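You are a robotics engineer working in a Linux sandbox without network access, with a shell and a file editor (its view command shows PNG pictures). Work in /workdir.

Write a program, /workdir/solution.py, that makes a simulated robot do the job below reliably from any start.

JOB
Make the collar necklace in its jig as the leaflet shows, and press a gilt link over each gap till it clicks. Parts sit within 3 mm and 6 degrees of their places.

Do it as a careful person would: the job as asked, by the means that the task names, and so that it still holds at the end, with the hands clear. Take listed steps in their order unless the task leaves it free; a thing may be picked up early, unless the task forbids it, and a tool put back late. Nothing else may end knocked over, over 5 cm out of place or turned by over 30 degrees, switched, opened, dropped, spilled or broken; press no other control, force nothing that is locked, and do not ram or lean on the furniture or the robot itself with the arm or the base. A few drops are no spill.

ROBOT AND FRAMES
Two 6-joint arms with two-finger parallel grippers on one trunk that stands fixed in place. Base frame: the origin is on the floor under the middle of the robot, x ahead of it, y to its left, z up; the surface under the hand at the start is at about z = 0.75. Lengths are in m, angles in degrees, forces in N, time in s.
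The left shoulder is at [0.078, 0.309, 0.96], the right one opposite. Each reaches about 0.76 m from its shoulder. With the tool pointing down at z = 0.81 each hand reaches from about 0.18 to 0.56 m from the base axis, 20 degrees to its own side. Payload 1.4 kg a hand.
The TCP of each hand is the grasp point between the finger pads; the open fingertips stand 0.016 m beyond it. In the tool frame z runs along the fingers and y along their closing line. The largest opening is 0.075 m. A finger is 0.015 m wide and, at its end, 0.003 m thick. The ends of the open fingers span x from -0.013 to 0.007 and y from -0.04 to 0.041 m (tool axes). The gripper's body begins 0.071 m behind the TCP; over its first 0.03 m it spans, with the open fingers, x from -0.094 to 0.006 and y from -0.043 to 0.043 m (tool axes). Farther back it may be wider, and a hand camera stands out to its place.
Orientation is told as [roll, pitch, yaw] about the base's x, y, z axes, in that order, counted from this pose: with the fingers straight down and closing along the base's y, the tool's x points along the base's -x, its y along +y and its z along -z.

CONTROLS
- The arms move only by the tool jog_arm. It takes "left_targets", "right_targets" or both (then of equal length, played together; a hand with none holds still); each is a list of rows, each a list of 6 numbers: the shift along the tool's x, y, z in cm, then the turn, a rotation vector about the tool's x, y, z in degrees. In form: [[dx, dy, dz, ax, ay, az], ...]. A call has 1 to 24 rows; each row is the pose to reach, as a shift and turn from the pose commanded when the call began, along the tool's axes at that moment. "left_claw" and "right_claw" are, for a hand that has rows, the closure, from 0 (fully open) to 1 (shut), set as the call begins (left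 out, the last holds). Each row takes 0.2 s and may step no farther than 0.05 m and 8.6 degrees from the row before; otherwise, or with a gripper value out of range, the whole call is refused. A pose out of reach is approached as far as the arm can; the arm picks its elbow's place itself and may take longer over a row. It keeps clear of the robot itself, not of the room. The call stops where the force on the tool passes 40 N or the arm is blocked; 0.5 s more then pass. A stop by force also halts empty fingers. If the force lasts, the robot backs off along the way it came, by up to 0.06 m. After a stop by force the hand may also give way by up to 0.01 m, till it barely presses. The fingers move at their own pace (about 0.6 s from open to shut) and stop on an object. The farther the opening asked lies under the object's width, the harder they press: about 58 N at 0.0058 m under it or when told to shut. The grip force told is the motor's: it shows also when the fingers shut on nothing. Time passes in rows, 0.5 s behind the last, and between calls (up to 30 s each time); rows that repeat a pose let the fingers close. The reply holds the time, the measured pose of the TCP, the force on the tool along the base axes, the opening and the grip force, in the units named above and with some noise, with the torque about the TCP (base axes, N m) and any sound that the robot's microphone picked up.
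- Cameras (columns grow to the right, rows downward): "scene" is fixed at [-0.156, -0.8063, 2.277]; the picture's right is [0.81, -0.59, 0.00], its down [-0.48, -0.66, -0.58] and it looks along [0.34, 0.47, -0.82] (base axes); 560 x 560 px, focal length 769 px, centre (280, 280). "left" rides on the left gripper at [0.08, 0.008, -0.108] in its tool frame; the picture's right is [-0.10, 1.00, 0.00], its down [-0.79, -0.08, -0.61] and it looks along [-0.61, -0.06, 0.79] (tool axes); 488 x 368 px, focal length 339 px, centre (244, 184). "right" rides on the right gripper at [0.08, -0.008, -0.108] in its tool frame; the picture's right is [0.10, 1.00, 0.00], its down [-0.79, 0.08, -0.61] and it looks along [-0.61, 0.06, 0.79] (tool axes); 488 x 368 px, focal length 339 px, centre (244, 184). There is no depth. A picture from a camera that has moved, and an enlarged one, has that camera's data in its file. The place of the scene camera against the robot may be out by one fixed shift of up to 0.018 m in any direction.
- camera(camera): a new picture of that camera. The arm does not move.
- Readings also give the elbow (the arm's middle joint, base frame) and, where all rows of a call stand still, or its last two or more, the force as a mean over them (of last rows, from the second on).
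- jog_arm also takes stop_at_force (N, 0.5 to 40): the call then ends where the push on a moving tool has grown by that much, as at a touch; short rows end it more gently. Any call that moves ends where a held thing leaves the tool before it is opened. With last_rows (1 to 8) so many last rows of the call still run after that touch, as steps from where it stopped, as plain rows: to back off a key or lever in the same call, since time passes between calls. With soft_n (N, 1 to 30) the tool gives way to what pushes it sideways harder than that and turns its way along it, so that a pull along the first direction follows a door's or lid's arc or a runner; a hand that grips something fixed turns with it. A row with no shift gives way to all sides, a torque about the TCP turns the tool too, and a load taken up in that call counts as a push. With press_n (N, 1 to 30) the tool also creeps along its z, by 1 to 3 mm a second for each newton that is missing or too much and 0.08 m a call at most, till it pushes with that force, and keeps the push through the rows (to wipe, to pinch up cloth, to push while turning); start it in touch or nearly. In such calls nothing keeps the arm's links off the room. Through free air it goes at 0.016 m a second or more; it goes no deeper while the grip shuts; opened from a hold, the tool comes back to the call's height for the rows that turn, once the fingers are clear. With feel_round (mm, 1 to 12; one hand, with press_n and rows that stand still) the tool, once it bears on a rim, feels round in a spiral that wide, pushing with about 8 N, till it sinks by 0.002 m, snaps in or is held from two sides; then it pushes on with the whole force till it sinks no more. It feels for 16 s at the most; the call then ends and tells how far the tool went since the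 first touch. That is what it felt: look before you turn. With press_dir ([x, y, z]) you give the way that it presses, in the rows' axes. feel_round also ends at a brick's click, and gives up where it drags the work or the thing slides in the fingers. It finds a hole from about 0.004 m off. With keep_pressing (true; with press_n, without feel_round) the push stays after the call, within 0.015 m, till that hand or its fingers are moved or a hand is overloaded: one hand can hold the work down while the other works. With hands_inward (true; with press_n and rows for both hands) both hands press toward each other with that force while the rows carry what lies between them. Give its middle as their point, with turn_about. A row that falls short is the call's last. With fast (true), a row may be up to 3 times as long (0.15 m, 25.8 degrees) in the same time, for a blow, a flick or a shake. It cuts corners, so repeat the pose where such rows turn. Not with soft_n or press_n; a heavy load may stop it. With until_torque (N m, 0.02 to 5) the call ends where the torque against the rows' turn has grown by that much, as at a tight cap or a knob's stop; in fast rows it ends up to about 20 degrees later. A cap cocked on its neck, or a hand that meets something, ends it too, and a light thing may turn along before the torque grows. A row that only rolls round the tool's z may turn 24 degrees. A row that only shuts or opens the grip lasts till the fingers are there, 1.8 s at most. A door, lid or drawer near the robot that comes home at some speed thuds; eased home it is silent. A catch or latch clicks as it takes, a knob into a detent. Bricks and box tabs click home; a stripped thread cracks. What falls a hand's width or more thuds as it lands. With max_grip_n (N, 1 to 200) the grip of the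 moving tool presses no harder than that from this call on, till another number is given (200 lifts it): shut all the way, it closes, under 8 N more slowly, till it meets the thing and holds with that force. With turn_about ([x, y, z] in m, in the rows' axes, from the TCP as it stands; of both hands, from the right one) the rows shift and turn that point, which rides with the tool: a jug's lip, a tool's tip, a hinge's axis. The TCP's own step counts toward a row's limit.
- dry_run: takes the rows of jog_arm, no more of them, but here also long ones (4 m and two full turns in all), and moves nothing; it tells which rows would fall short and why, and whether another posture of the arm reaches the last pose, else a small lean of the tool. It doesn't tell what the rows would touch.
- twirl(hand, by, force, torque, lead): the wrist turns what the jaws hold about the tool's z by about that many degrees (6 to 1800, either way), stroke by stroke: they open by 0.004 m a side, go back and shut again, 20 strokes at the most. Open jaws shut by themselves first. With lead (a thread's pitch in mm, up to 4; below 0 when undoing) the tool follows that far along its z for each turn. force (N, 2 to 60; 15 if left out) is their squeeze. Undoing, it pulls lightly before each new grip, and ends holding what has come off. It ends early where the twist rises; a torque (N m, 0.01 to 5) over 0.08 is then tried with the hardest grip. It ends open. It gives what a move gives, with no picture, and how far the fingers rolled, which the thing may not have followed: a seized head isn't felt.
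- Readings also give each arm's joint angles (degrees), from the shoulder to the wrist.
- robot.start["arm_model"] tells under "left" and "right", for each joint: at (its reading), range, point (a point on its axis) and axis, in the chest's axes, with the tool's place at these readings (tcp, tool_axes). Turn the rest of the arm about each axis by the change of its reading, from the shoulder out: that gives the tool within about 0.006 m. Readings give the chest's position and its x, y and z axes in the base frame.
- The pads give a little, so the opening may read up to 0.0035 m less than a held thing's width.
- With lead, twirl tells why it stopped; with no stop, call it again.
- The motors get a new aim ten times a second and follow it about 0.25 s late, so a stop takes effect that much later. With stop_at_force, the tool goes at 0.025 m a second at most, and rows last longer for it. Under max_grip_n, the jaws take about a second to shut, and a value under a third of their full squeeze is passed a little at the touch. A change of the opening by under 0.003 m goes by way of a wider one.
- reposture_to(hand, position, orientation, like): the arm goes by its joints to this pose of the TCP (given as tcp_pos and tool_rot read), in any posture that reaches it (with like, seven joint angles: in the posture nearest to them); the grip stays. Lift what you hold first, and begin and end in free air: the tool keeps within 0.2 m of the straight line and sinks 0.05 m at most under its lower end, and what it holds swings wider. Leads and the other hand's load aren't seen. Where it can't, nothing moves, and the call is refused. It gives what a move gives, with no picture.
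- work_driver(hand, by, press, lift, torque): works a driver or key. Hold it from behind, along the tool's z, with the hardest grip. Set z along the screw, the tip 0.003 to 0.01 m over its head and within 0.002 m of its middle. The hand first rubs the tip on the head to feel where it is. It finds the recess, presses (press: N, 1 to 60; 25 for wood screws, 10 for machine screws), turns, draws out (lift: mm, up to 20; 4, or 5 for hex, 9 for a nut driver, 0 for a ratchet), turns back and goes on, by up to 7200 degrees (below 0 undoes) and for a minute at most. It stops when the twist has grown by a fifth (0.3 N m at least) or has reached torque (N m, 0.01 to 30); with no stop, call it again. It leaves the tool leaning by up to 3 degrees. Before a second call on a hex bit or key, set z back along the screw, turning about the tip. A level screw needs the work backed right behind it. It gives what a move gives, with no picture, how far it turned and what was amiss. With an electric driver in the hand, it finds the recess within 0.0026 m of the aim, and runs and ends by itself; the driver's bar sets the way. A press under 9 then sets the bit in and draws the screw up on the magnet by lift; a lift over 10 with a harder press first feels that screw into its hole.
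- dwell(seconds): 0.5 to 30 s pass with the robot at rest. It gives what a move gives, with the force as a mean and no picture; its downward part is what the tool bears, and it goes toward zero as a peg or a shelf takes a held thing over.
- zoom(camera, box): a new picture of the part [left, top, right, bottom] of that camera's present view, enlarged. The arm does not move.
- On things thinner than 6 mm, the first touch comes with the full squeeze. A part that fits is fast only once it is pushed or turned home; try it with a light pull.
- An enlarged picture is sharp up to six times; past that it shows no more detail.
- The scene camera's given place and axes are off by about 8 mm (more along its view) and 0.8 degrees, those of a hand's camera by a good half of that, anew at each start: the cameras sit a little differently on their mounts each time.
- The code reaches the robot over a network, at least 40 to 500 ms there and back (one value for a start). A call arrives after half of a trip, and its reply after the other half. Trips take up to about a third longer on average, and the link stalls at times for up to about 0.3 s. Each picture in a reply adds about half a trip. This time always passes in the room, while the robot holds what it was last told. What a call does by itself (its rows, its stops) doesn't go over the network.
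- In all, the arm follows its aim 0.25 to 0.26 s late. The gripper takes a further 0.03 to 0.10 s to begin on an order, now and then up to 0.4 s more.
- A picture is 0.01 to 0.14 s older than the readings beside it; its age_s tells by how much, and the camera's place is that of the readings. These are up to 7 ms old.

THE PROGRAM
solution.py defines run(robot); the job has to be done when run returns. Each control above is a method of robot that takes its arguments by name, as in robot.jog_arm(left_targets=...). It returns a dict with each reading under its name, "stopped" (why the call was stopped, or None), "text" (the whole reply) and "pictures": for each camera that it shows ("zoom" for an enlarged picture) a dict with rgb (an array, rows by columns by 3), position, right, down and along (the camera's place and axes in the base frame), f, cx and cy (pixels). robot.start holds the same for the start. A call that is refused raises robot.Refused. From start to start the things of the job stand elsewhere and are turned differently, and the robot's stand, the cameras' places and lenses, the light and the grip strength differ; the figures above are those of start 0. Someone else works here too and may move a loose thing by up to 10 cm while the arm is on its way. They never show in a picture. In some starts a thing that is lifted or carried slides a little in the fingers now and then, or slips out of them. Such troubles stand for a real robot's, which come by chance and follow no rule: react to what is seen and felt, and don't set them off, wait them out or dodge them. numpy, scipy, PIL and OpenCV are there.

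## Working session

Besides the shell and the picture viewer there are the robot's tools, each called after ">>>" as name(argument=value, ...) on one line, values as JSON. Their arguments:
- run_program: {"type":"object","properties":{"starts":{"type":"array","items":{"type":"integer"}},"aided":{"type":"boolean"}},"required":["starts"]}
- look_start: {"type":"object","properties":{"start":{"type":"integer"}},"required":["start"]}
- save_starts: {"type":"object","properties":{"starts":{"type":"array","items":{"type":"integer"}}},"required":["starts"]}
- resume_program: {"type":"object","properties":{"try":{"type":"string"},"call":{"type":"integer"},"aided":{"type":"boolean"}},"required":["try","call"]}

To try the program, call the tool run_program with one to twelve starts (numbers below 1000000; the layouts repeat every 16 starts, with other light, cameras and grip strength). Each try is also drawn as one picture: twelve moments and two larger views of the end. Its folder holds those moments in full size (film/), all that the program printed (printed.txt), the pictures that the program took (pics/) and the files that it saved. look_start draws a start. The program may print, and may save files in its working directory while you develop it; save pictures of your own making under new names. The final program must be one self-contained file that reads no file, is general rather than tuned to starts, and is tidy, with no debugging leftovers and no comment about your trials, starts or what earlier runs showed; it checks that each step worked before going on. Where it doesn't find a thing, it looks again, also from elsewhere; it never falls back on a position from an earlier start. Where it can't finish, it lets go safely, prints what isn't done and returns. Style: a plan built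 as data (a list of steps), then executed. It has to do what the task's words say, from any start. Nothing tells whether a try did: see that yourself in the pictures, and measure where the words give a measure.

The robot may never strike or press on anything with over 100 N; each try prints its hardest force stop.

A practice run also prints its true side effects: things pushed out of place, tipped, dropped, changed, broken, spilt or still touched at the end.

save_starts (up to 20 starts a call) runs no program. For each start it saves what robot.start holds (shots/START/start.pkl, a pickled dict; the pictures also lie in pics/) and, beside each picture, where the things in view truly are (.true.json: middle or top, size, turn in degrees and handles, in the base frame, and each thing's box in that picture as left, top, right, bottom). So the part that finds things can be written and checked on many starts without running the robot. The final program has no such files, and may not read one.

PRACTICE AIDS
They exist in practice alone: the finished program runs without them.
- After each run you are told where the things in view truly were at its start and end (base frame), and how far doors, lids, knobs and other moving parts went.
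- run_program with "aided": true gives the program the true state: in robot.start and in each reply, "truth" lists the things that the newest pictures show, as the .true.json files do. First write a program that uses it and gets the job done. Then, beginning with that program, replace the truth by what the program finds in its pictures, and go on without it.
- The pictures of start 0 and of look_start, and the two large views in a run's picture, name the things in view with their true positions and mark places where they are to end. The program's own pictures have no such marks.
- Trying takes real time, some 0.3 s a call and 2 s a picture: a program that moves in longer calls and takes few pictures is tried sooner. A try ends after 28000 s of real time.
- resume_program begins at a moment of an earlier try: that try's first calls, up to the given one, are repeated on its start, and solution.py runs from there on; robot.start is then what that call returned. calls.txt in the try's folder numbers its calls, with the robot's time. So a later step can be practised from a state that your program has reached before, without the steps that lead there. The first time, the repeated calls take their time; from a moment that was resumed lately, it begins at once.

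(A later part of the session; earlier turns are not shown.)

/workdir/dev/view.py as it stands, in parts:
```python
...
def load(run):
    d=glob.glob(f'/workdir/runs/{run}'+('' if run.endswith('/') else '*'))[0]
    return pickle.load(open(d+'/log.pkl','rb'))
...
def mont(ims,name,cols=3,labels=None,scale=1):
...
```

View /workdir/pics/a.png

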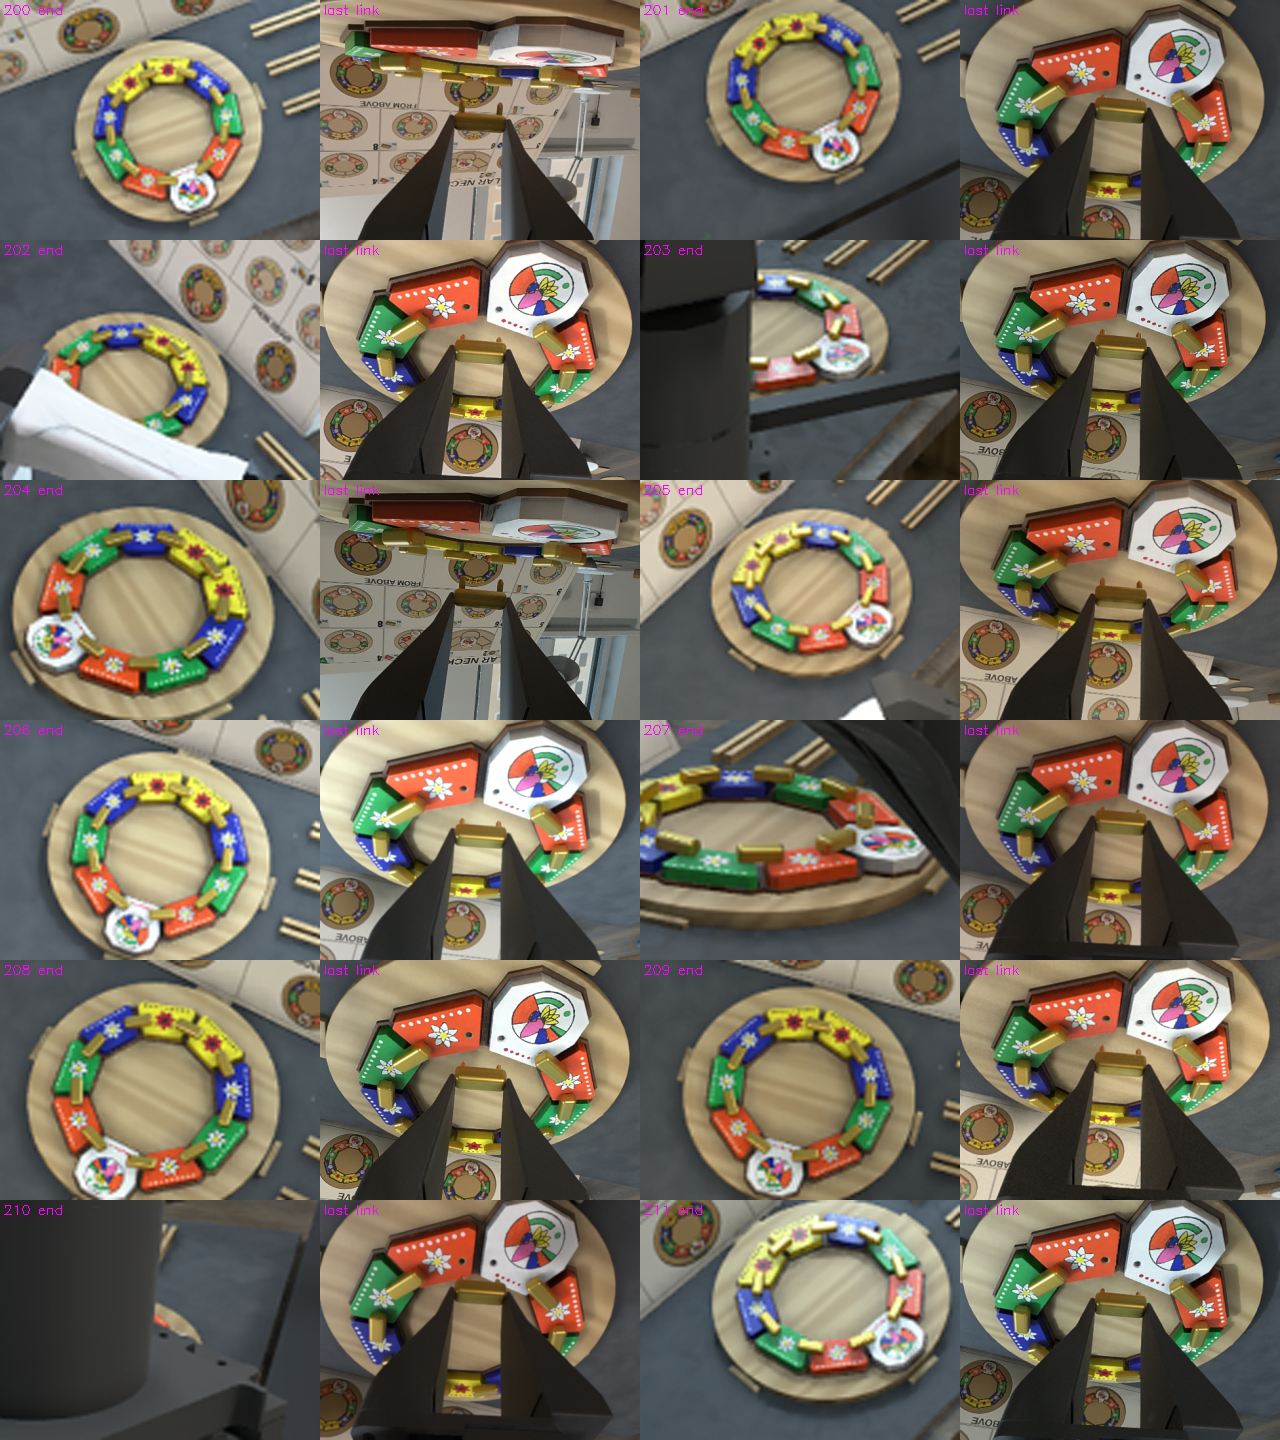

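>>> run_program(starts=[212,213,214,215,1346,2771,3908,4553,5179,6014,7221,8647])

```text
start 212: the program ran to its end; ended at 1812 s after 817 calls; force stops 0; side effects: none; picture: runs/031_start212/film.png
truly, at the start (base frame, m): centre plaque middle [0.305, -0.32, 0.763], turned -106.0 degrees; painted plaque middle [0.359, 0.278, 0.762], turned 89.0 degrees; painted plaque middle [0.547, 0.09, 0.763], turned 90.0 degrees; painted plaque middle [0.291, 0.08, 0.763], turned -6.0 degrees; painted plaque middle [0.479, 0.09, 0.763], turned 90.0 degrees; painted plaque middle [0.298, 0.166, 0.763], turned 173.0 degrees; painted plaque middle [0.392, 0.177, 0.763], turned -27.0 degrees; painted plaque middle [0.48, 0.276, 0.762], turned -37.0 degrees; painted plaque middle [0.547, 0.19, 0.763], turned 90.0 degrees; gilt link middle [0.634, -0.31, 0.758], turned 34.0 degrees; gilt link middle [0.629, -0.445, 0.758], turned 7.0 degrees; gilt link middle [0.496, -0.502, 0.758], turned 104.0 degrees; gilt link middle [0.311, -0.408, 0.766], turned 170.0 degrees; gilt link middle [0.37, -0.418, 0.766], turned -153.0 degrees; gilt link middle [0.434, -0.499, 0.758], turned -75.0 degrees; gilt link middle [0.305, -0.147, 0.766], turned 2.0 degrees
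truly, at the end (base frame, m): centre plaque middle [0.371, -0.099, 0.775], turned 89.0 degrees; painted plaque middle [0.401, -0.048, 0.775], turned 50.0 degrees; painted plaque middle [0.447, -0.177, 0.775], turned 170.0 degrees; painted plaque middle [0.5, -0.168, 0.775], turned -150.0 degrees; painted plaque middle [0.536, -0.073, 0.775], turned -70.0 degrees; painted plaque middle [0.535, -0.127, 0.775], turned -111.0 degrees; painted plaque middle [0.501, -0.031, 0.775], turned -31.0 degrees; painted plaque middle [0.448, -0.021, 0.775], turned 10.0 degrees; painted plaque middle [0.401, -0.15, 0.775], turned 130.0 degrees; gilt link middle [0.39, -0.125, 0.783], turned -50.0 degrees; gilt link middle [0.538, -0.1, 0.783], turned 110.0 degrees; gilt link middle [0.519, -0.149, 0.783], turned -110.0 degrees; gilt link middle [0.475, -0.024, 0.783], turned -170.0 degrees; gilt link middle [0.424, -0.033, 0.783], turned 51.0 degrees; gilt link middle [0.474, -0.174, 0.783], turned -151.0 degrees; gilt link middle [0.391, -0.073, 0.783], turned -91.0 degrees
Done: nine plaques lie in their pockets and nine links have clicked.

start 213: the program ran to its end; ended at 1762 s after 814 calls; force stops 0; side effects: none; picture: runs/031_start213/film.png
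truly, at the start (base frame, m): centre plaque middle [0.37, -0.277, 0.763], turned -36.0 degrees; painted plaque middle [0.535, 0.335, 0.763], turned 63.0 degrees; painted plaque middle [0.601, 0.16, 0.763], turned 179.0 degrees; painted plaque middle [0.356, 0.319, 0.763], turned 11.0 degrees; painted plaque middle [0.433, 0.372, 0.763], turned 85.0 degrees; painted plaque middle [0.463, 0.223, 0.763], turned -109.0 degrees; painted plaque middle [0.561, 0.251, 0.763], turned 180.0 degrees; painted plaque middle [0.355, 0.241, 0.763], turned 52.0 degrees; painted plaque middle [0.624, 0.34, 0.763], turned 93.0 degrees; gilt link middle [0.597, -0.358, 0.766], turned 77.0 degrees; gilt link middle [0.671, -0.216, 0.764], turned 109.0 degrees; gilt link middle [0.674, -0.299, 0.758], turned 117.0 degrees; gilt link middle [0.35, -0.088, 0.766], turned 79.0 degrees; gilt link middle [0.487, -0.179, 0.768], turned -39.0 degrees; gilt link middle [0.537, -0.345, 0.764], turned -140.0 degrees; gilt link middle [0.425, -0.351, 0.766], turned -180.0 degrees
truly, at the end (base frame, m): centre plaque middle [0.421, 0.001, 0.775], turned 90.0 degrees; painted plaque middle [0.452, 0.052, 0.775], turned 49.0 degrees; painted plaque middle [0.498, -0.077, 0.775], turned 169.0 degrees; painted plaque middle [0.552, 0.069, 0.775], turned -31.0 degrees; painted plaque middle [0.587, 0.027, 0.775], turned -70.0 degrees; painted plaque middle [0.586, -0.027, 0.775], turned -111.0 degrees; painted plaque middle [0.551, -0.068, 0.775], turned -150.0 degrees; painted plaque middle [0.499, 0.079, 0.775], turned 10.0 degrees; painted plaque middle [0.451, -0.049, 0.775], turned 130.0 degrees; gilt link middle [0.571, 0.049, 0.783], turned 150.0 degrees; gilt link middle [0.525, -0.074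, 0.783], turned 29.0 degrees; gilt link middle [0.474, -0.064, 0.783], turned -10.0 degrees; gilt link middle [0.44, 0.027, 0.783], turned 89.0 degrees; gilt link middle [0.57, -0.048, 0.783], turned 69.0 degrees; gilt link middle [0.44, -0.024, 0.783], turned -50.0 degrees; gilt link middle [0.588, 0.0, 0.783], turned 110.0 degrees
Done: nine plaques lie in their pockets and nine links have clicked.

start 214: the program ran to its end; ended at 1521 s after 732 calls; force stops 0; side effects: none; picture: runs/031_start214/film.png
truly, at the start (base frame, m): centre plaque middle [0.258, -0.284, 0.763], turned 147.0 degrees; painted plaque middle [0.351, 0.352, 0.763], turned 75.0 degrees; painted plaque middle [0.534, 0.283, 0.763], turned -96.0 degrees; painted plaque middle [0.448, 0.383, 0.76], turned 161.0 degrees; painted plaque middle [0.429, 0.19, 0.763], turned 90.0 degrees; painted plaque middle [0.446, 0.305, 0.763], turned -66.0 degrees; painted plaque middle [0.367, 0.274, 0.763], turned -30.0 degrees; painted plaque middle [0.264, 0.377, 0.761], turned 173.0 degrees; painted plaque middle [0.531, 0.361, 0.763], turned 96.0 degrees; gilt link middle [0.501, -0.18, 0.768], turned -70.0 degrees; gilt link middle [0.495, -0.293, 0.768], turned 75.0 degrees; gilt link middle [0.307, -0.209, 0.766], turned 143.0 degrees; gilt link middle [0.427, -0.34, 0.766], turned -107.0 degrees; gilt link middle [0.388, -0.357, 0.766], turned 91.0 degrees; gilt link middle [0.333, -0.35, 0.766], turned -114.0 degrees; gilt link middle [0.247, 0.019, 0.766], turned 153.0 degrees
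truly, at the end (base frame, m): centre plaque middle [0.321, 0.001, 0.775], turned 90.0 degrees; painted plaque middle [0.352, 0.051, 0.775], turned 50.0 degrees; painted plaque middle [0.398, 0.078, 0.775], turned 11.0 degrees; painted plaque middle [0.451, -0.068, 0.775], turned -150.0 degrees; painted plaque middle [0.486, -0.027, 0.775], turned -110.0 degrees; painted plaque middle [0.486, 0.027, 0.775], turned -71.0 degrees; painted plaque middle [0.452, 0.069, 0.775], turned -30.0 degrees; painted plaque middle [0.398, -0.077, 0.775], turned 169.0 degrees; painted plaque middle [0.351, -0.05, 0.775], turned 130.0 degrees; gilt link middle [0.34, 0.027, 0.783], turned -90.0 degrees; gilt link middle [0.425, -0.075, 0.783], turned -150.0 degrees; gilt link middle [0.34, -0.025, 0.783], turned 130.0 degrees; gilt link middle [0.47, -0.049, 0.783], turned 70.0 degrees; gilt link middle [0.374, -0.065, 0.783], turned -10.0 degrees; gilt link middle [0.425, 0.075, 0.783], turned -170.0 degrees; gilt link middle [0.374, 0.066, 0.783], turned 50.0 degrees
Done: nine plaques lie in their pockets and nine links have clicked.

start 215: the program ran to its end; ended at 2042 s after 998 calls; force stops 0; side effects: none; picture: runs/031_start215/film.png
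truly, at the start (base frame, m): centre plaque middle [0.356, -0.286, 0.763], turned -98.0 degrees; painted plaque middle [0.441, 0.221, 0.763], turned -9.0 degrees; painted plaque middle [0.597, 0.14, 0.763], turned 90.0 degrees; painted plaque middle [0.362, 0.306, 0.763], turned -105.0 degrees; painted plaque middle [0.488, 0.135, 0.763], turned -38.0 degrees; painted plaque middle [0.436, 0.336, 0.761], turned 32.0 degrees; painted plaque middle [0.52, 0.324, 0.762], turned 175.0 degrees; painted plaque middle [0.393, 0.14, 0.763], turned 90.0 degrees; painted plaque middle [0.573, 0.271, 0.763], turned 1.0 degrees; gilt link middle [0.699, -0.396, 0.761], turned 139.0 degrees; gilt link middle [0.611, -0.208, 0.768], turned -123.0 degrees; gilt link middle [0.676, -0.286, 0.756], turned -74.0 degrees; gilt link middle [0.348, -0.192, 0.766], turned -22.0 degrees; gilt link middle [0.438, -0.301, 0.766], turned 45.0 degrees; gilt link middle [0.509, -0.434, 0.758], turned 164.0 degrees; gilt link middle [0.387, -0.398, 0.766], turned -134.0 degrees
truly, at the end (base frame, m): centre plaque middle [0.421, -0.049, 0.775], turned 90.0 degrees; painted plaque middle [0.451, 0.002, 0.775], turned 50.0 degrees; painted plaque middle [0.499, -0.127, 0.775], turned 170.0 degrees; painted plaque middle [0.552, -0.118, 0.775], turned -150.0 degrees; painted plaque middle [0.586, -0.023, 0.775], turned -70.0 degrees; painted plaque middle [0.586, -0.077, 0.775], turned -110.0 degrees; painted plaque middle [0.551, 0.019, 0.775], turned -30.0 degrees; painted plaque middle [0.499, 0.028, 0.775], turned 10.0 degrees; painted plaque middle [0.452, -0.1, 0.775], turned 130.0 degrees; gilt link middle [0.57, -0.099, 0.783], turned -109.0 degrees; gilt link middle [0.588,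 -0.05, 0.783], turned -70.0 degrees; gilt link middle [0.525, -0.124, 0.783], turned 30.0 degrees; gilt link middle [0.57, -0.001, 0.783], turned -30.0 degrees; gilt link middle [0.441, -0.075, 0.783], turned -50.0 degrees; gilt link middle [0.44, -0.023, 0.783], turned 90.0 degrees; gilt link middle [0.525, 0.025, 0.783], turned 9.0 degrees
lay white 180: the part does not sit in its place
Done: nine plaques lie in their pockets and nine links have clicked.

start 1346: the program ran to its end; ended at 1515 s after 775 calls; force stops 0; side effects: none; picture: runs/031_start1346/film.png
truly, at the start (base frame, m): centre plaque middle [0.258, -0.36, 0.763], turned 1.0 degrees; painted plaque middle [0.238, 0.262, 0.763], turned -155.0 degrees; painted plaque middle [0.447, 0.09, 0.763], turned 90.0 degrees; painted plaque middle [0.281, 0.178, 0.763], turned 157.0 degrees; painted plaque middle [0.392, 0.177, 0.763], turned -138.0 degrees; painted plaque middle [0.311, 0.09, 0.763], turned 90.0 degrees; painted plaque middle [0.394, 0.279, 0.762], turned -35.0 degrees; painted plaque middle [0.487, 0.247, 0.763], turned -112.0 degrees; gilt link middle [0.515, -0.355, 0.758], turned -46.0 degrees; gilt link middle [0.46, -0.459, 0.766], turned -75.0 degrees; gilt link middle [0.412, -0.367, 0.766], turned -90.0 degrees; gilt link middle [0.313, -0.499, 0.758], turned 124.0 degrees; gilt link middle [0.392, -0.454, 0.766], turned -162.0 degrees; gilt link middle [0.241, -0.424, 0.766], turned 41.0 degrees; gilt link middle [0.272, -0.273, 0.766], turned 10.0 degrees; gilt link middle [0.352, -0.284, 0.766], turned -110.0 degrees
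truly, at the end (base frame, m): centre plaque middle [0.27, -0.1, 0.775], turned 89.0 degrees; painted plaque middle [0.3, -0.15, 0.775], turned 130.0 degrees; painted plaque middle [0.347, -0.022, 0.775], turned 10.0 degrees; painted plaque middle [0.4, -0.169, 0.775], turned -151.0 degrees; painted plaque middle [0.435, -0.128, 0.775], turned -111.0 degrees; painted plaque middle [0.435, -0.073, 0.775], turned -70.0 degrees; painted plaque middle [0.401, -0.031, 0.775], turned -30.0 degrees; painted plaque middle [0.347, -0.178, 0.775], turned 170.0 degrees; painted plaque middle [0.3, -0.049, 0.775], turned 50.0 degrees; gilt link middle [0.437, -0.1, 0.783], turned -70.0 degrees; gilt link middle [0.289, -0.074, 0.783], turned -91.0 degrees; gilt link middle [0.419, -0.149, 0.783], turned -110.0 degrees; gilt link middle [0.323, -0.165, 0.783], turned 170.0 degrees; gilt link middle [0.323, -0.034, 0.783], turned 52.0 degrees; gilt link middle [0.419, -0.051, 0.783], turned 150.0 degrees; gilt link middle [0.374, -0.175, 0.783], turned 30.0 degrees
Done: nine plaques lie in their pockets and nine links have clicked.

start 2771: the program ran to its end; ended at 1494 s after 833 calls; force stops 0; side effects: none; picture: runs/031_start2771/film.png
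truly, at the start (base frame, m): centre plaque middle [0.466, -0.39, 0.76], turned 156.0 degrees; painted plaque middle [0.383, 0.381, 0.761], turned -73.0 degrees; painted plaque middle [0.612, 0.203, 0.763], turned -90.0 degrees; painted plaque middle [0.405, 0.282, 0.763], turned 42.0 degrees; painted plaque middle [0.331, 0.214, 0.762], turned -87.0 degrees; painted plaque middle [0.417, 0.192, 0.763], turned 21.0 degrees; painted plaque middle [0.535, 0.21, 0.763], turned 152.0 degrees; painted plaque middle [0.476, 0.3, 0.763], turned -104.0 degrees; painted plaque middle [0.588, 0.292, 0.763], turned 94.0 degrees; gilt link middle [0.601, -0.18, 0.768], turned -70.0 degrees; gilt link middle [0.693, -0.214, 0.758], turned 50.0 degrees; gilt link middle [0.692, -0.338, 0.758], turned -160.0 degrees; gilt link middle [0.491, -0.246, 0.768], turned 54.0 degrees; gilt link middle [0.519, -0.18, 0.766], turned 58.0 degrees; gilt link middle [0.431, -0.163, 0.766], turned -13.0 degrees; gilt link middle [0.391, -0.317, 0.766], turned 34.0 degrees
truly, at the end (base frame, m): centre plaque middle [0.422, 0.001, 0.775], turned 90.0 degrees; painted plaque middle [0.452, 0.051, 0.775], turned 50.0 degrees; painted plaque middle [0.498, -0.077, 0.775], turned 170.0 degrees; painted plaque middle [0.552, 0.068, 0.775], turned -31.0 degrees; painted plaque middle [0.586, -0.027, 0.775], turned -110.0 degrees; painted plaque middle [0.586, 0.027, 0.775], turned -70.0 degrees; painted plaque middle [0.552, -0.068, 0.775], turned -150.0 degrees; painted plaque middle [0.499, 0.078, 0.775], turned 10.0 degrees; painted plaque middle [0.452, -0.05, 0.775], turned 129.0 degrees; gilt link middle [0.526, 0.075, 0.783], turned 10.0 degrees; gilt link middle [0.474, -0.065,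 0.783], turned 170.0 degrees; gilt link middle [0.525, -0.074, 0.783], turned -150.0 degrees; gilt link middle [0.588, 0.0, 0.783], turned 110.0 degrees; gilt link middle [0.441, -0.025, 0.783], turned -50.0 degrees; gilt link middle [0.571, 0.049, 0.783], turned -30.0 degrees; gilt link middle [0.441, 0.027, 0.783], turned 90.0 degrees
Done: nine plaques lie in their pockets and nine links have clicked.

start 3908: the program ran to its end; ended at 1973 s after 809 calls; force stops 0; side effects: none; picture: runs/031_start3908/film.png
truly, at the start (base frame, m): centre plaque middle [0.305, -0.32, 0.763], turned -106.0 degrees; painted plaque middle [0.359, 0.278, 0.762], turned 89.0 degrees; painted plaque middle [0.547, 0.09, 0.763], turned 90.0 degrees; painted plaque middle [0.291, 0.08, 0.763], turned -6.0 degrees; painted plaque middle [0.479, 0.09, 0.763], turned 90.0 degrees; painted plaque middle [0.298, 0.166, 0.763], turned 173.0 degrees; painted plaque middle [0.392, 0.178, 0.763], turned -27.0 degrees; painted plaque middle [0.48, 0.276, 0.762], turned -37.0 degrees; painted plaque middle [0.547, 0.19, 0.763], turned 90.0 degrees; gilt link middle [0.634, -0.31, 0.758], turned 34.0 degrees; gilt link middle [0.629, -0.445, 0.758], turned 7.0 degrees; gilt link middle [0.496, -0.502, 0.758], turned 104.0 degrees; gilt link middle [0.311, -0.408, 0.766], turned 170.0 degrees; gilt link middle [0.37, -0.418, 0.766], turned -153.0 degrees; gilt link middle [0.434, -0.499, 0.758], turned -75.0 degrees; gilt link middle [0.305, -0.147, 0.766], turned 2.0 degrees
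truly, at the end (base frame, m): centre plaque middle [0.371, -0.099, 0.775], turned 90.0 degrees; painted plaque middle [0.401, -0.048, 0.775], turned 49.0 degrees; painted plaque middle [0.448, -0.177, 0.775], turned 169.0 degrees; painted plaque middle [0.5, -0.168, 0.775], turned -151.0 degrees; painted plaque middle [0.536, -0.073, 0.775], turned -71.0 degrees; painted plaque middle [0.535, -0.127, 0.775], turned -111.0 degrees; painted plaque middle [0.502, -0.031, 0.775], turned -30.0 degrees; painted plaque middle [0.449, -0.021, 0.775], turned 10.0 degrees; painted plaque middle [0.401, -0.149, 0.775], turned 130.0 degrees; gilt link middle [0.39, -0.124, 0.783], turned 129.0 degrees; gilt link middle [0.519, -0.149, 0.783], turned 69.0 degrees; gilt link middle [0.423, -0.165, 0.783], turned -11.0 degrees; gilt link middle [0.39, -0.073, 0.783], turned 90.0 degrees; gilt link middle [0.424, -0.033, 0.783], turned 50.0 degrees; gilt link middle [0.474, -0.174, 0.783], turned -151.0 degrees; gilt link middle [0.521, -0.051, 0.783], turned -31.0 degrees
join link -80: the right arm was stopped on its way
join link -160: the part is not seen in the fingers
Done: nine plaques lie in their pockets and nine links have clicked.

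start 4553: the program ran to its end; ended at 1435 s after 746 calls; force stops 0; side effects: none; picture: runs/031_start4553/film.png
truly, at the start (base frame, m): painted plaque middle [0.28, 0.331, 0.761], turned -90.0 degrees; painted plaque middle [0.447, 0.14, 0.763], turned 90.0 degrees; painted plaque middle [0.367, 0.328, 0.762], turned -102.0 degrees; painted plaque middle [0.214, 0.284, 0.763], turned -148.0 degrees; painted plaque middle [0.384, 0.167, 0.763], turned -60.0 degrees; painted plaque middle [0.243, 0.14, 0.763], turned 90.0 degrees; painted plaque middle [0.48, 0.334, 0.76], turned 171.0 degrees; gilt link middle [0.41, -0.238, 0.766], turned 101.0 degrees; gilt link middle [0.464, -0.411, 0.766], turned -177.0 degrees; gilt link middle [0.518, -0.384, 0.758], turned -129.0 degrees; gilt link middle [0.313, -0.437, 0.758], turned 81.0 degrees; gilt link middle [0.275, -0.218, 0.766], turned -80.0 degrees; gilt link middle [0.283, -0.386, 0.766], turned -71.0 degrees; gilt link middle [0.38, -0.433, 0.756], turned 15.0 degrees; gilt link middle [0.358, -0.265, 0.766], turned -172.0 degrees; necklace jig middle [0.361, -0.05, 0.765], turned -90.0 degrees
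truly, at the end (base frame, m): centre plaque middle [0.27, -0.049, 0.775], turned 90.0 degrees; painted plaque middle [0.3, 0.002, 0.775], turned 50.0 degrees; painted plaque middle [0.347, 0.029, 0.775], turned 10.0 degrees; painted plaque middle [0.4, -0.118, 0.775], turned -150.0 degrees; painted plaque middle [0.435, -0.076, 0.775], turned -110.0 degrees; painted plaque middle [0.435, -0.022, 0.775], turned -70.0 degrees; painted plaque middle [0.4, 0.019, 0.775], turned -31.0 degrees; painted plaque middle [0.347, -0.127, 0.775], turned 170.0 degrees; painted plaque middle [0.3, -0.1, 0.775], turned 130.0 degrees; gilt link middle [0.323, 0.017, 0.783], turned -130.0 degrees; gilt link middle [0.374, 0.026, 0.783], turned 10.0 degrees; gilt link middle [0.289, -0.023, 0.783], turned -91.0 degrees; gilt link middle [0.419, -0.001, 0.783], turned 150.0 degrees; gilt link middle [0.419, -0.098, 0.783], turned -110.0 degrees; gilt link middle [0.437, -0.049, 0.783], turned -70.0 degrees; gilt link middle [0.322, -0.115, 0.783], turned -10.0 degrees
lay red 140: the left arm was stopped on its way
lay red 140: the part is not seen in the fingers
Done: nine plaques lie in their pockets and nine links have clicked.

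start 5179: the program ran to its end; ended at 2106 s after 964 calls; force stops 0; side effects: none; picture: runs/031_start5179/film.png
truly, at the start (base frame, m): centre plaque middle [0.347, -0.136, 0.763], turned 164.0 degrees; painted plaque middle [0.389, 0.417, 0.763], turned 82.0 degrees; painted plaque middle [0.597, 0.24, 0.763], turned 90.0 degrees; painted plaque middle [0.337, 0.127, 0.763], turned -54.0 degrees; painted plaque middle [0.385, 0.318, 0.763], turned 70.0 degrees; painted plaque middle [0.566, 0.414, 0.763], turned 26.0 degrees; painted plaque middle [0.49, 0.334, 0.763], turned 33.0 degrees; painted plaque middle [0.339, 0.218, 0.763], turned 67.0 degrees; painted plaque middle [0.597, 0.34, 0.763], turned 90.0 degrees; gilt link middle [0.623, -0.223, 0.767], turned 14.0 degrees; gilt link middle [0.589, -0.295, 0.764], turned -46.0 degrees; gilt link middle [0.669, -0.182, 0.758], turned -3.0 degrees; gilt link middle [0.498, -0.304, 0.766], turned 80.0 degrees; gilt link middle [0.322, 0.045, 0.758], turned 111.0 degrees; gilt link middle [0.57, -0.351, 0.758], turned -131.0 degrees; gilt link middle [0.52, -0.106, 0.766], turned -91.0 degrees
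truly, at the end (base frame, m): centre plaque middle [0.422, 0.051, 0.775], turned 89.0 degrees; painted plaque middle [0.452, 0.101, 0.775], turned 50.0 degrees; painted plaque middle [0.499, -0.027, 0.775], turned 170.0 degrees; painted plaque middle [0.552, 0.119, 0.775], turned -31.0 degrees; painted plaque middle [0.586, 0.024, 0.775], turned -111.0 degrees; painted plaque middle [0.586, 0.078, 0.775], turned -70.0 degrees; painted plaque middle [0.552, -0.018, 0.775], turned -150.0 degrees; painted plaque middle [0.498, 0.128, 0.775], turned 11.0 degrees; painted plaque middle [0.452, 0.0, 0.775], turned 130.0 degrees; gilt link middle [0.57, 0.002, 0.783], turned 70.0 degrees; gilt link middle [0.525, -0.024, 0.783], turned -150.0 degrees; gilt link middle [0.57, 0.099, 0.783], turned -30.0 degrees; gilt link middle [0.474, 0.116, 0.783], turned 50.0 degrees; gilt link middle [0.441, 0.076, 0.783], turned 89.0 degrees; gilt link middle [0.474, -0.015, 0.783], turned 169.0 degrees; gilt link middle [0.525, 0.126, 0.783], turned -169.0 degrees
lay green -100: the part is no longer where it was
Done: nine plaques lie in their pockets and nine links have clicked.

start 6014: the program ran to its end; ended at 1698 s after 890 calls; force stops 0; side effects: none; picture: runs/031_start6014/film.png
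truly, at the start (base frame, m): centre plaque middle [0.421, -0.253, 0.763], turned 99.0 degrees; painted plaque middle [0.422, 0.128, 0.763], turned 129.0 degrees; painted plaque middle [0.597, 0.14, 0.763], turned 90.0 degrees; painted plaque middle [0.477, 0.339, 0.755], turned -2.0 degrees; painted plaque middle [0.524, 0.126, 0.763], turned 15.0 degrees; painted plaque middle [0.393, 0.247, 0.763], turned 88.0 degrees; painted plaque middle [0.331, 0.094, 0.762], turned 92.0 degrees; painted plaque middle [0.341, 0.292, 0.763], turned -89.0 degrees; painted plaque middle [0.628, 0.231, 0.763], turned -3.0 degrees; gilt link middle [0.687, -0.286, 0.758], turned -136.0 degrees; gilt link middle [0.608, -0.206, 0.768], turned -23.0 degrees; gilt link middle [0.638, -0.404, 0.766], turned 59.0 degrees; gilt link middle [0.541, -0.23, 0.768], turned -70.0 degrees; gilt link middle [0.451, -0.356, 0.766], turned 60.0 degrees; gilt link middle [0.318, -0.21, 0.758], turned -135.0 degrees; gilt link middle [0.566, -0.377, 0.766], turned -175.0 degrees
truly, at the end (base frame, m): centre plaque middle [0.42, -0.05, 0.775], turned 89.0 degrees; painted plaque middle [0.451, 0.001, 0.775], turned 51.0 degrees; painted plaque middle [0.498, -0.127, 0.775], turned 169.0 degrees; painted plaque middle [0.551, -0.118, 0.775], turned -150.0 degrees; painted plaque middle [0.585, -0.022, 0.775], turned -70.0 degrees; painted plaque middle [0.586, -0.077, 0.775], turned -110.0 degrees; painted plaque middle [0.551, 0.019, 0.775], turned -30.0 degrees; painted plaque middle [0.497, 0.028, 0.775], turned 9.0 degrees; painted plaque middle [0.451, -0.1, 0.775], turned 130.0 degrees; gilt link middle [0.525, -0.124, 0.783], turned -149.0 degrees; gilt link middle [0.524, 0.025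, 0.783], turned 10.0 degrees; gilt link middle [0.569, -0.001, 0.783], turned 150.0 degrees; gilt link middle [0.587, -0.049, 0.783], turned -70.0 degrees; gilt link middle [0.44, -0.024, 0.783], turned 88.0 degrees; gilt link middle [0.44, -0.076, 0.783], turned 131.0 degrees; gilt link middle [0.57, -0.098, 0.783], turned -110.0 degrees
Done: nine plaques lie in their pockets and nine links have clicked.

start 7221: the program ran to its end; ended at 1576 s after 853 calls; force stops 0; side effects: none; picture: runs/031_start7221/film.png
truly, at the start (base frame, m): centre plaque middle [0.37, -0.277, 0.763], turned -36.0 degrees; painted plaque middle [0.601, 0.16, 0.763], turned 179.0 degrees; painted plaque middle [0.356, 0.319, 0.763], turned 11.0 degrees; painted plaque middle [0.433, 0.372, 0.763], turned 85.0 degrees; painted plaque middle [0.463, 0.223, 0.763], turned -109.0 degrees; painted plaque middle [0.561, 0.251, 0.763], turned 180.0 degrees; painted plaque middle [0.355, 0.241, 0.763], turned 52.0 degrees; painted plaque middle [0.624, 0.34, 0.763], turned 93.0 degrees; gilt link middle [0.597, -0.358, 0.766], turned 77.0 degrees; gilt link middle [0.671, -0.216, 0.764], turned 109.0 degrees; gilt link middle [0.674, -0.299, 0.758], turned 117.0 degrees; gilt link middle [0.35, -0.088, 0.766], turned 79.0 degrees; gilt link middle [0.487, -0.179, 0.768], turned -39.0 degrees; gilt link middle [0.537, -0.345, 0.764], turned -140.0 degrees; gilt link middle [0.425, -0.351, 0.766], turned -180.0 degrees; gilt link middle [0.398, -0.186, 0.766], turned -165.0 degrees
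truly, at the end (base frame, m): centre plaque middle [0.421, 0.001, 0.775], turned 89.0 degrees; painted plaque middle [0.452, 0.052, 0.775], turned 50.0 degrees; painted plaque middle [0.498, -0.077, 0.775], turned 170.0 degrees; painted plaque middle [0.552, 0.069, 0.775], turned -31.0 degrees; painted plaque middle [0.586, 0.027, 0.775], turned -71.0 degrees; painted plaque middle [0.586, -0.027, 0.775], turned -110.0 degrees; painted plaque middle [0.551, -0.068, 0.775], turned -151.0 degrees; painted plaque middle [0.499, 0.079, 0.775], turned 9.0 degrees; painted plaque middle [0.451, -0.049, 0.775], turned 130.0 degrees; gilt link middle [0.571, 0.049, 0.783], turned 150.0 degrees; gilt link middle [0.525, -0.074, 0.783], turned 30.0 degrees; gilt link middle [0.474, -0.065, 0.783], turned -10.0 degrees; gilt link middle [0.441, 0.027, 0.783], turned 89.0 degrees; gilt link middle [0.57, -0.049, 0.783], turned 70.0 degrees; gilt link middle [0.441, -0.024, 0.783], turned -51.0 degrees; gilt link middle [0.588, 0.0, 0.783], turned 111.0 degrees
Done: nine plaques lie in their pockets and nine links have clicked.

start 8647: the program ran to its end; ended at 2178 s after 969 calls; force stops 0; side effects: bud was pushed out of place; picture: runs/031_start8647/film.png
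truly, at the start (base frame, m): centre plaque middle [0.356, -0.286, 0.763], turned -98.0 degrees; painted plaque middle [0.441, 0.221, 0.763], turned -9.0 degrees; painted plaque middle [0.597, 0.14, 0.763], turned 90.0 degrees; painted plaque middle [0.362, 0.306, 0.763], turned -105.0 degrees; painted plaque middle [0.488, 0.135, 0.763], turned -38.0 degrees; painted plaque middle [0.436, 0.336, 0.761], turned 32.0 degrees; painted plaque middle [0.52, 0.324, 0.762], turned 175.0 degrees; painted plaque middle [0.393, 0.14, 0.763], turned 90.0 degrees; painted plaque middle [0.573, 0.271, 0.763], turned 1.0 degrees; gilt link middle [0.699, -0.396, 0.761], turned 139.0 degrees; gilt link middle [0.611, -0.208, 0.768], turned -123.0 degrees; gilt link middle [0.676, -0.286, 0.756], turned -74.0 degrees; gilt link middle [0.348, -0.192, 0.766], turned -22.0 degrees; gilt link middle [0.438, -0.301, 0.766], turned 45.0 degrees; gilt link middle [0.509, -0.434, 0.758], turned 164.0 degrees; gilt link middle [0.387, -0.398, 0.766], turned -134.0 degrees
truly, at the end (base frame, m): centre plaque middle [0.421, -0.05, 0.775], turned 90.0 degrees; painted plaque middle [0.45, 0.001, 0.775], turned 50.0 degrees; painted plaque middle [0.498, -0.128, 0.775], turned 170.0 degrees; painted plaque middle [0.55, 0.018, 0.775], turned -30.0 degrees; painted plaque middle [0.585, -0.023, 0.775], turned -70.0 degrees; painted plaque middle [0.585, -0.077, 0.775], turned -110.0 degrees; painted plaque middle [0.551, -0.118, 0.775], turned -150.0 degrees; painted plaque middle [0.497, 0.028, 0.775], turned 10.0 degrees; painted plaque middle [0.451, -0.101, 0.775], turned 130.0 degrees; gilt link middle [0.569, -0.099, 0.783], turned -110.0 degrees; gilt link middle [0.587,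 -0.05, 0.783], turned -70.0 degrees; gilt link middle [0.524, -0.125, 0.783], turned 30.0 degrees; gilt link middle [0.569, -0.002, 0.783], turned -31.0 degrees; gilt link middle [0.44, -0.076, 0.783], turned -50.0 degrees; gilt link middle [0.44, -0.024, 0.783], turned 90.0 degrees; gilt link middle [0.524, 0.025, 0.783], turned 10.0 degrees
Done: nine plaques lie in their pockets and nine links have clicked.
```

```bash
cd /workdir/dev && cat > near.py <<'E'
import glob,sys,cv2,numpy as np,json
from view import mont
ims=[];lab=[]
P=np.array([float(x) for x in sys.argv[2].split(',')]); r=float(sys.argv[3])
for run in sys.argv[1].split(','):
  d='/workdir/runs/'+run.replace('_','_start')
  for f in sorted(glob.glob(d+'/pics/*.png'),key=lambda s:int(s.split('/')[-1].split('_')[0])):
    j=json.load(open(f[:-3]+'json'))
    if 'position' not in j: continue
    v=P-j['position']; c=np.array([v@j['right'],v@j['down'],v@j['along']])
    if c[2]<.05: continue
    u=c[:2]/c[2]*j['f']+[j['cx'],j['cy']]; im=cv2.imread(f)[...,::-1]
    if j['f']/c[2]>r and 0<u[0]<im.shape[1] and 0<u[1]<im.shape[0]:
        ims.append(cv2.resize(im,(400,300),interpolation=cv2.INTER_AREA)); lab.append(run+' '+f.split('/')[-1][:-4])
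print(len(ims)); mont(ims[:15],'a',3,lab,1)
E
python3 near.py 031_8647 0.71,-0.396,0.755 650
```

```text
28
```

View /workdir/pics/a.png

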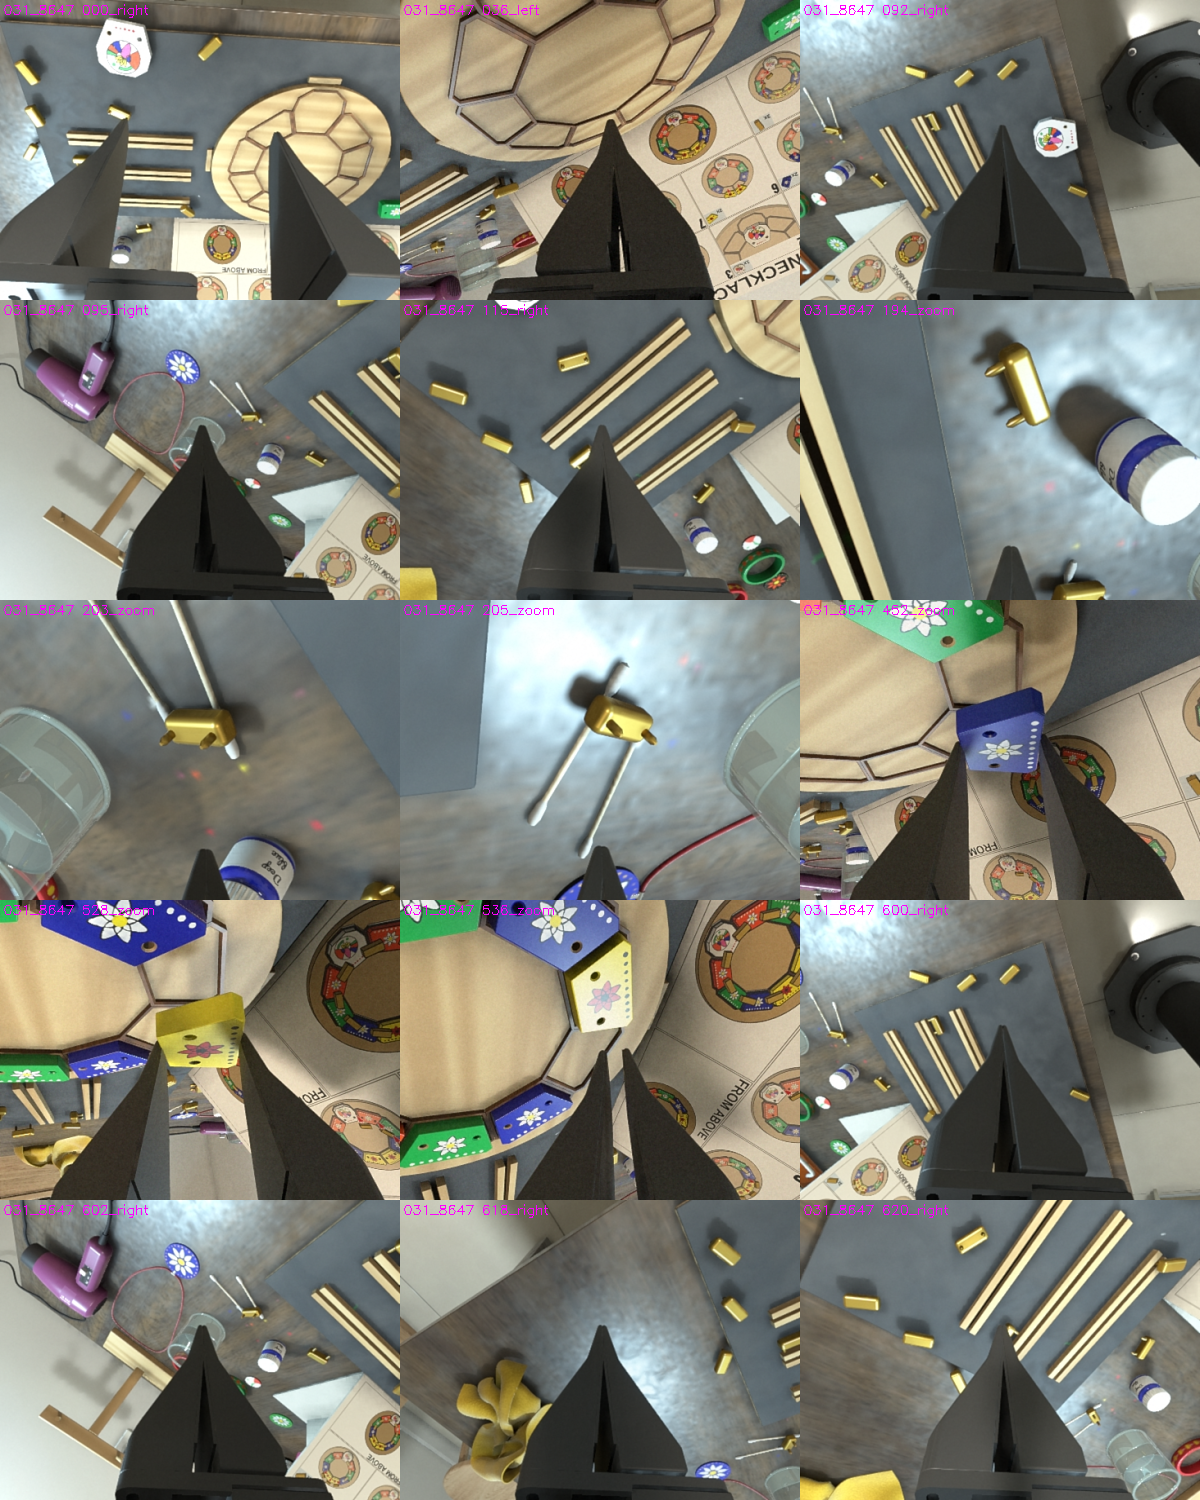

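```bash
cd /workdir/dev && sed -i 's/if c\[2\]<.05: continue/if c[2]<.05 or c[2]>float(sys.argv[4]): continue/' near.py && ls ../runs | grep -E "start(7|23|39|55|215|8647)$" | tr '\n' ' '; python3 near.py 031_8647,031_215,028_55,021_39 0.699,-0.396,0.76 650 0.2; for r in 028_start55 021_start39; do grep -A7 -E "MOVE link \S+ from \[ 1[89].\. -3[45]" ../runs/$r/notes.txt | cut -c1-170; done
```

```text
004_start7 009_start23 010_start7 011_start7 012_start23 014_start7 015_start7 016_start7 021_start39 028_start55 031_start215 031_start8647 10
[646/180] MOVE link -40 from [ 189. -346. 759.] up -0.98 cost 26.7 right g876 w12+14 p-40>-50 via [-135. -110. 762.] up -1.00
[649/181] hover [-1.1 2. -1.2 0. -0. 0.2] share 0.95/70 at [ 188. -344.2 757.7] tilt 170 err [0.7 1.6 0.7] yaw 0.3 truetilt 169
[652/181] at grasp [ 0. 0.4 0.1 0.2 -0. 0. ]
[653/181] gripped 11.2 [-1.9 0.8 -4. 0.3 0.3 -0. ]
[655/182] hold [ 1. -0.1 0.6 0.1 0.6 0. ] share 0.82/25 at [ 188.4 -344.8 787.8] tilt 169 err [ 2.1 1. -0.3] yaw 1.1 truetilt 170
[657/183] hold [ 0.7 0.2 0.3 -0.3 -1.5 -0.5] share 0.89/27 at [-133.9 -111.5 795.6] tilt 179 err [-1. 0.6 -0.4] yaw 0.7 truetilt 179
[666/185] examine link [-135. -110. 762.] share 0.95/129 at [-136.6 -109.4 763. ] tilt 180 err [-2.6 -0.4 1. ] yaw -0.2 truetilt 180
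[666/185] MOVE link -40 from [-137. -109. 763.] up -1.00 cost 16.8 right g674 w29+14 p-50>28 via [-135. -110. 764.] up -0.21
[853/226] MOVE link -80 from [ 189. -346. 759.] up -0.98 cost 25.8 right g876 w12+14 p-40>-50 via [-135. -110. 762.] up -1.00
[856/227] hover [-1.7 1.3 -1.4 0. 0. 0.3] share 0.97/72 at [ 187.2 -344.8 758.1] tilt 170 err [-0.2 0.9 1. ] yaw 0.5 truetilt 169
[860/227] at grasp [-0.7 0.6 0.7 0.2 0.2 0.2]
[861/227] gripped 11.0 [-1.9 0.3 0.8 0.2 0.5 0.1]
[863/228] hold [-0.7 -0. -0.3 -0. 0.2 -0. ] share 0.87/28 at [ 188.4 -345.3 786.8] tilt 170 err [1.1 0.5 0.7] yaw 0.4 truetilt 170
[865/229] hold [-0.5 0. -0.3 -0.1 0.3 0. ] share 0.81/28 at [-133.1 -112.4 793.5] tilt 179 err [-0.1 -0.4 -0.5] yaw -0.1 truetilt 179
[874/231] examine link [-135. -110. 762.] share 0.93/130 at [-136.8 -111. 763.3] tilt 180 err [-1.8 -1. 1.3] yaw -0.3 truetilt 180
[874/231] MOVE link -80 from [-137. -111. 763.] up -1.00 cost 16.0 right g674 w29+14 p-50>28 via [-135. -110. 764.] up -0.21
```

View /workdir/pics/a.png

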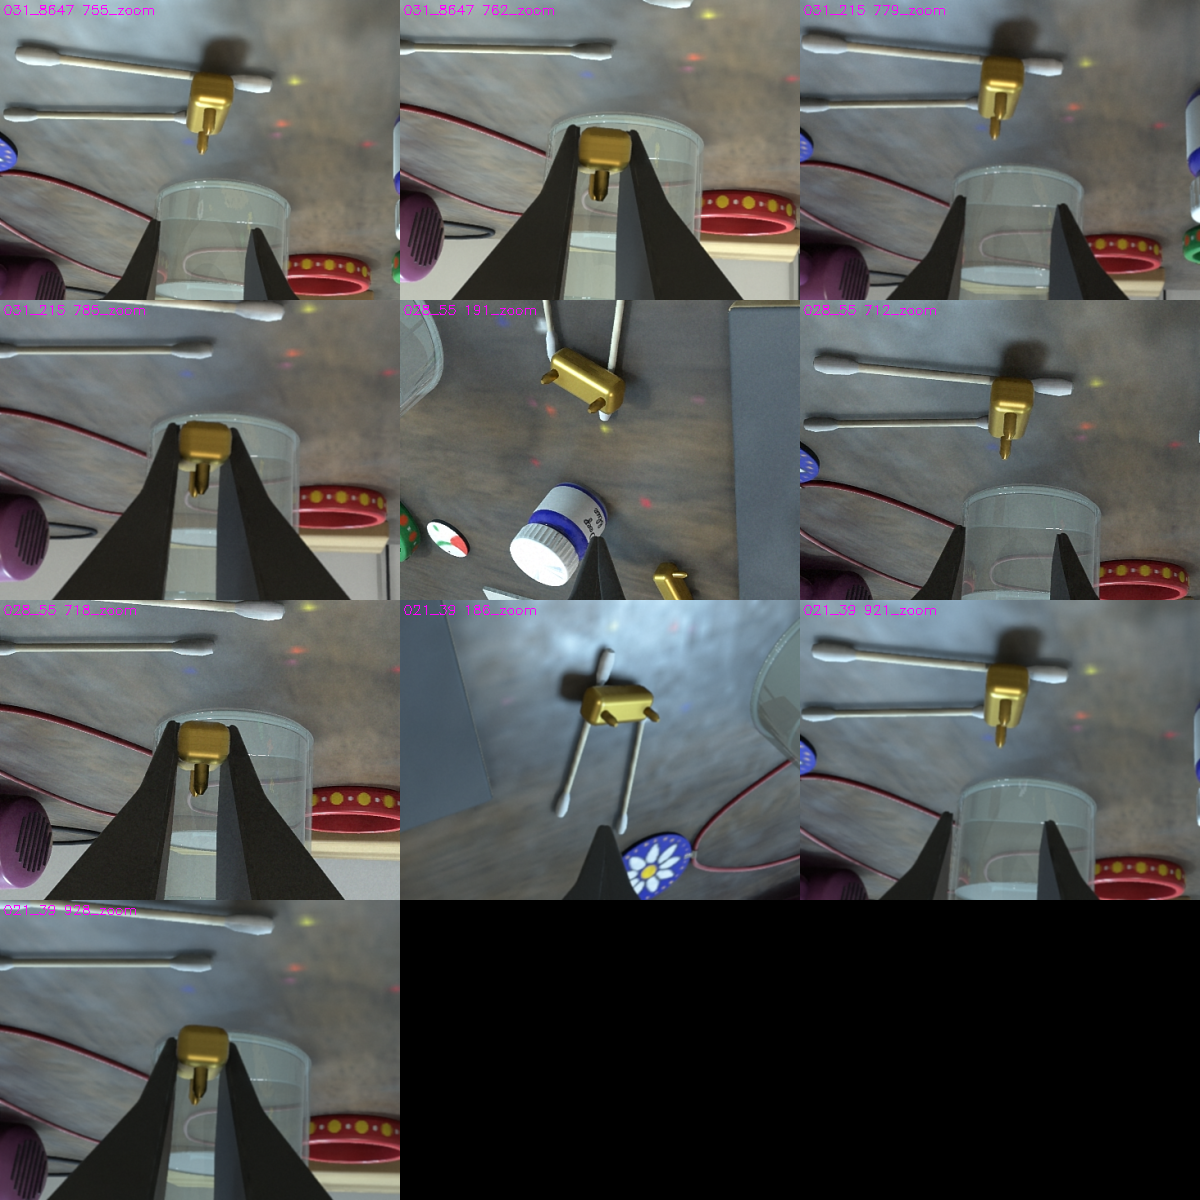

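```bash
cd /workdir/dev && sed -i 's/    if .position. not in j: continue/&\n    if len(sys.argv)>5 and int(f.split("\/")[-1].split("_")[0])<int(sys.argv[5]): continue/' near.py && python3 near.py 031_8647 0.68,-0.42,0.752 500 0.5 756
```

```text
13
```

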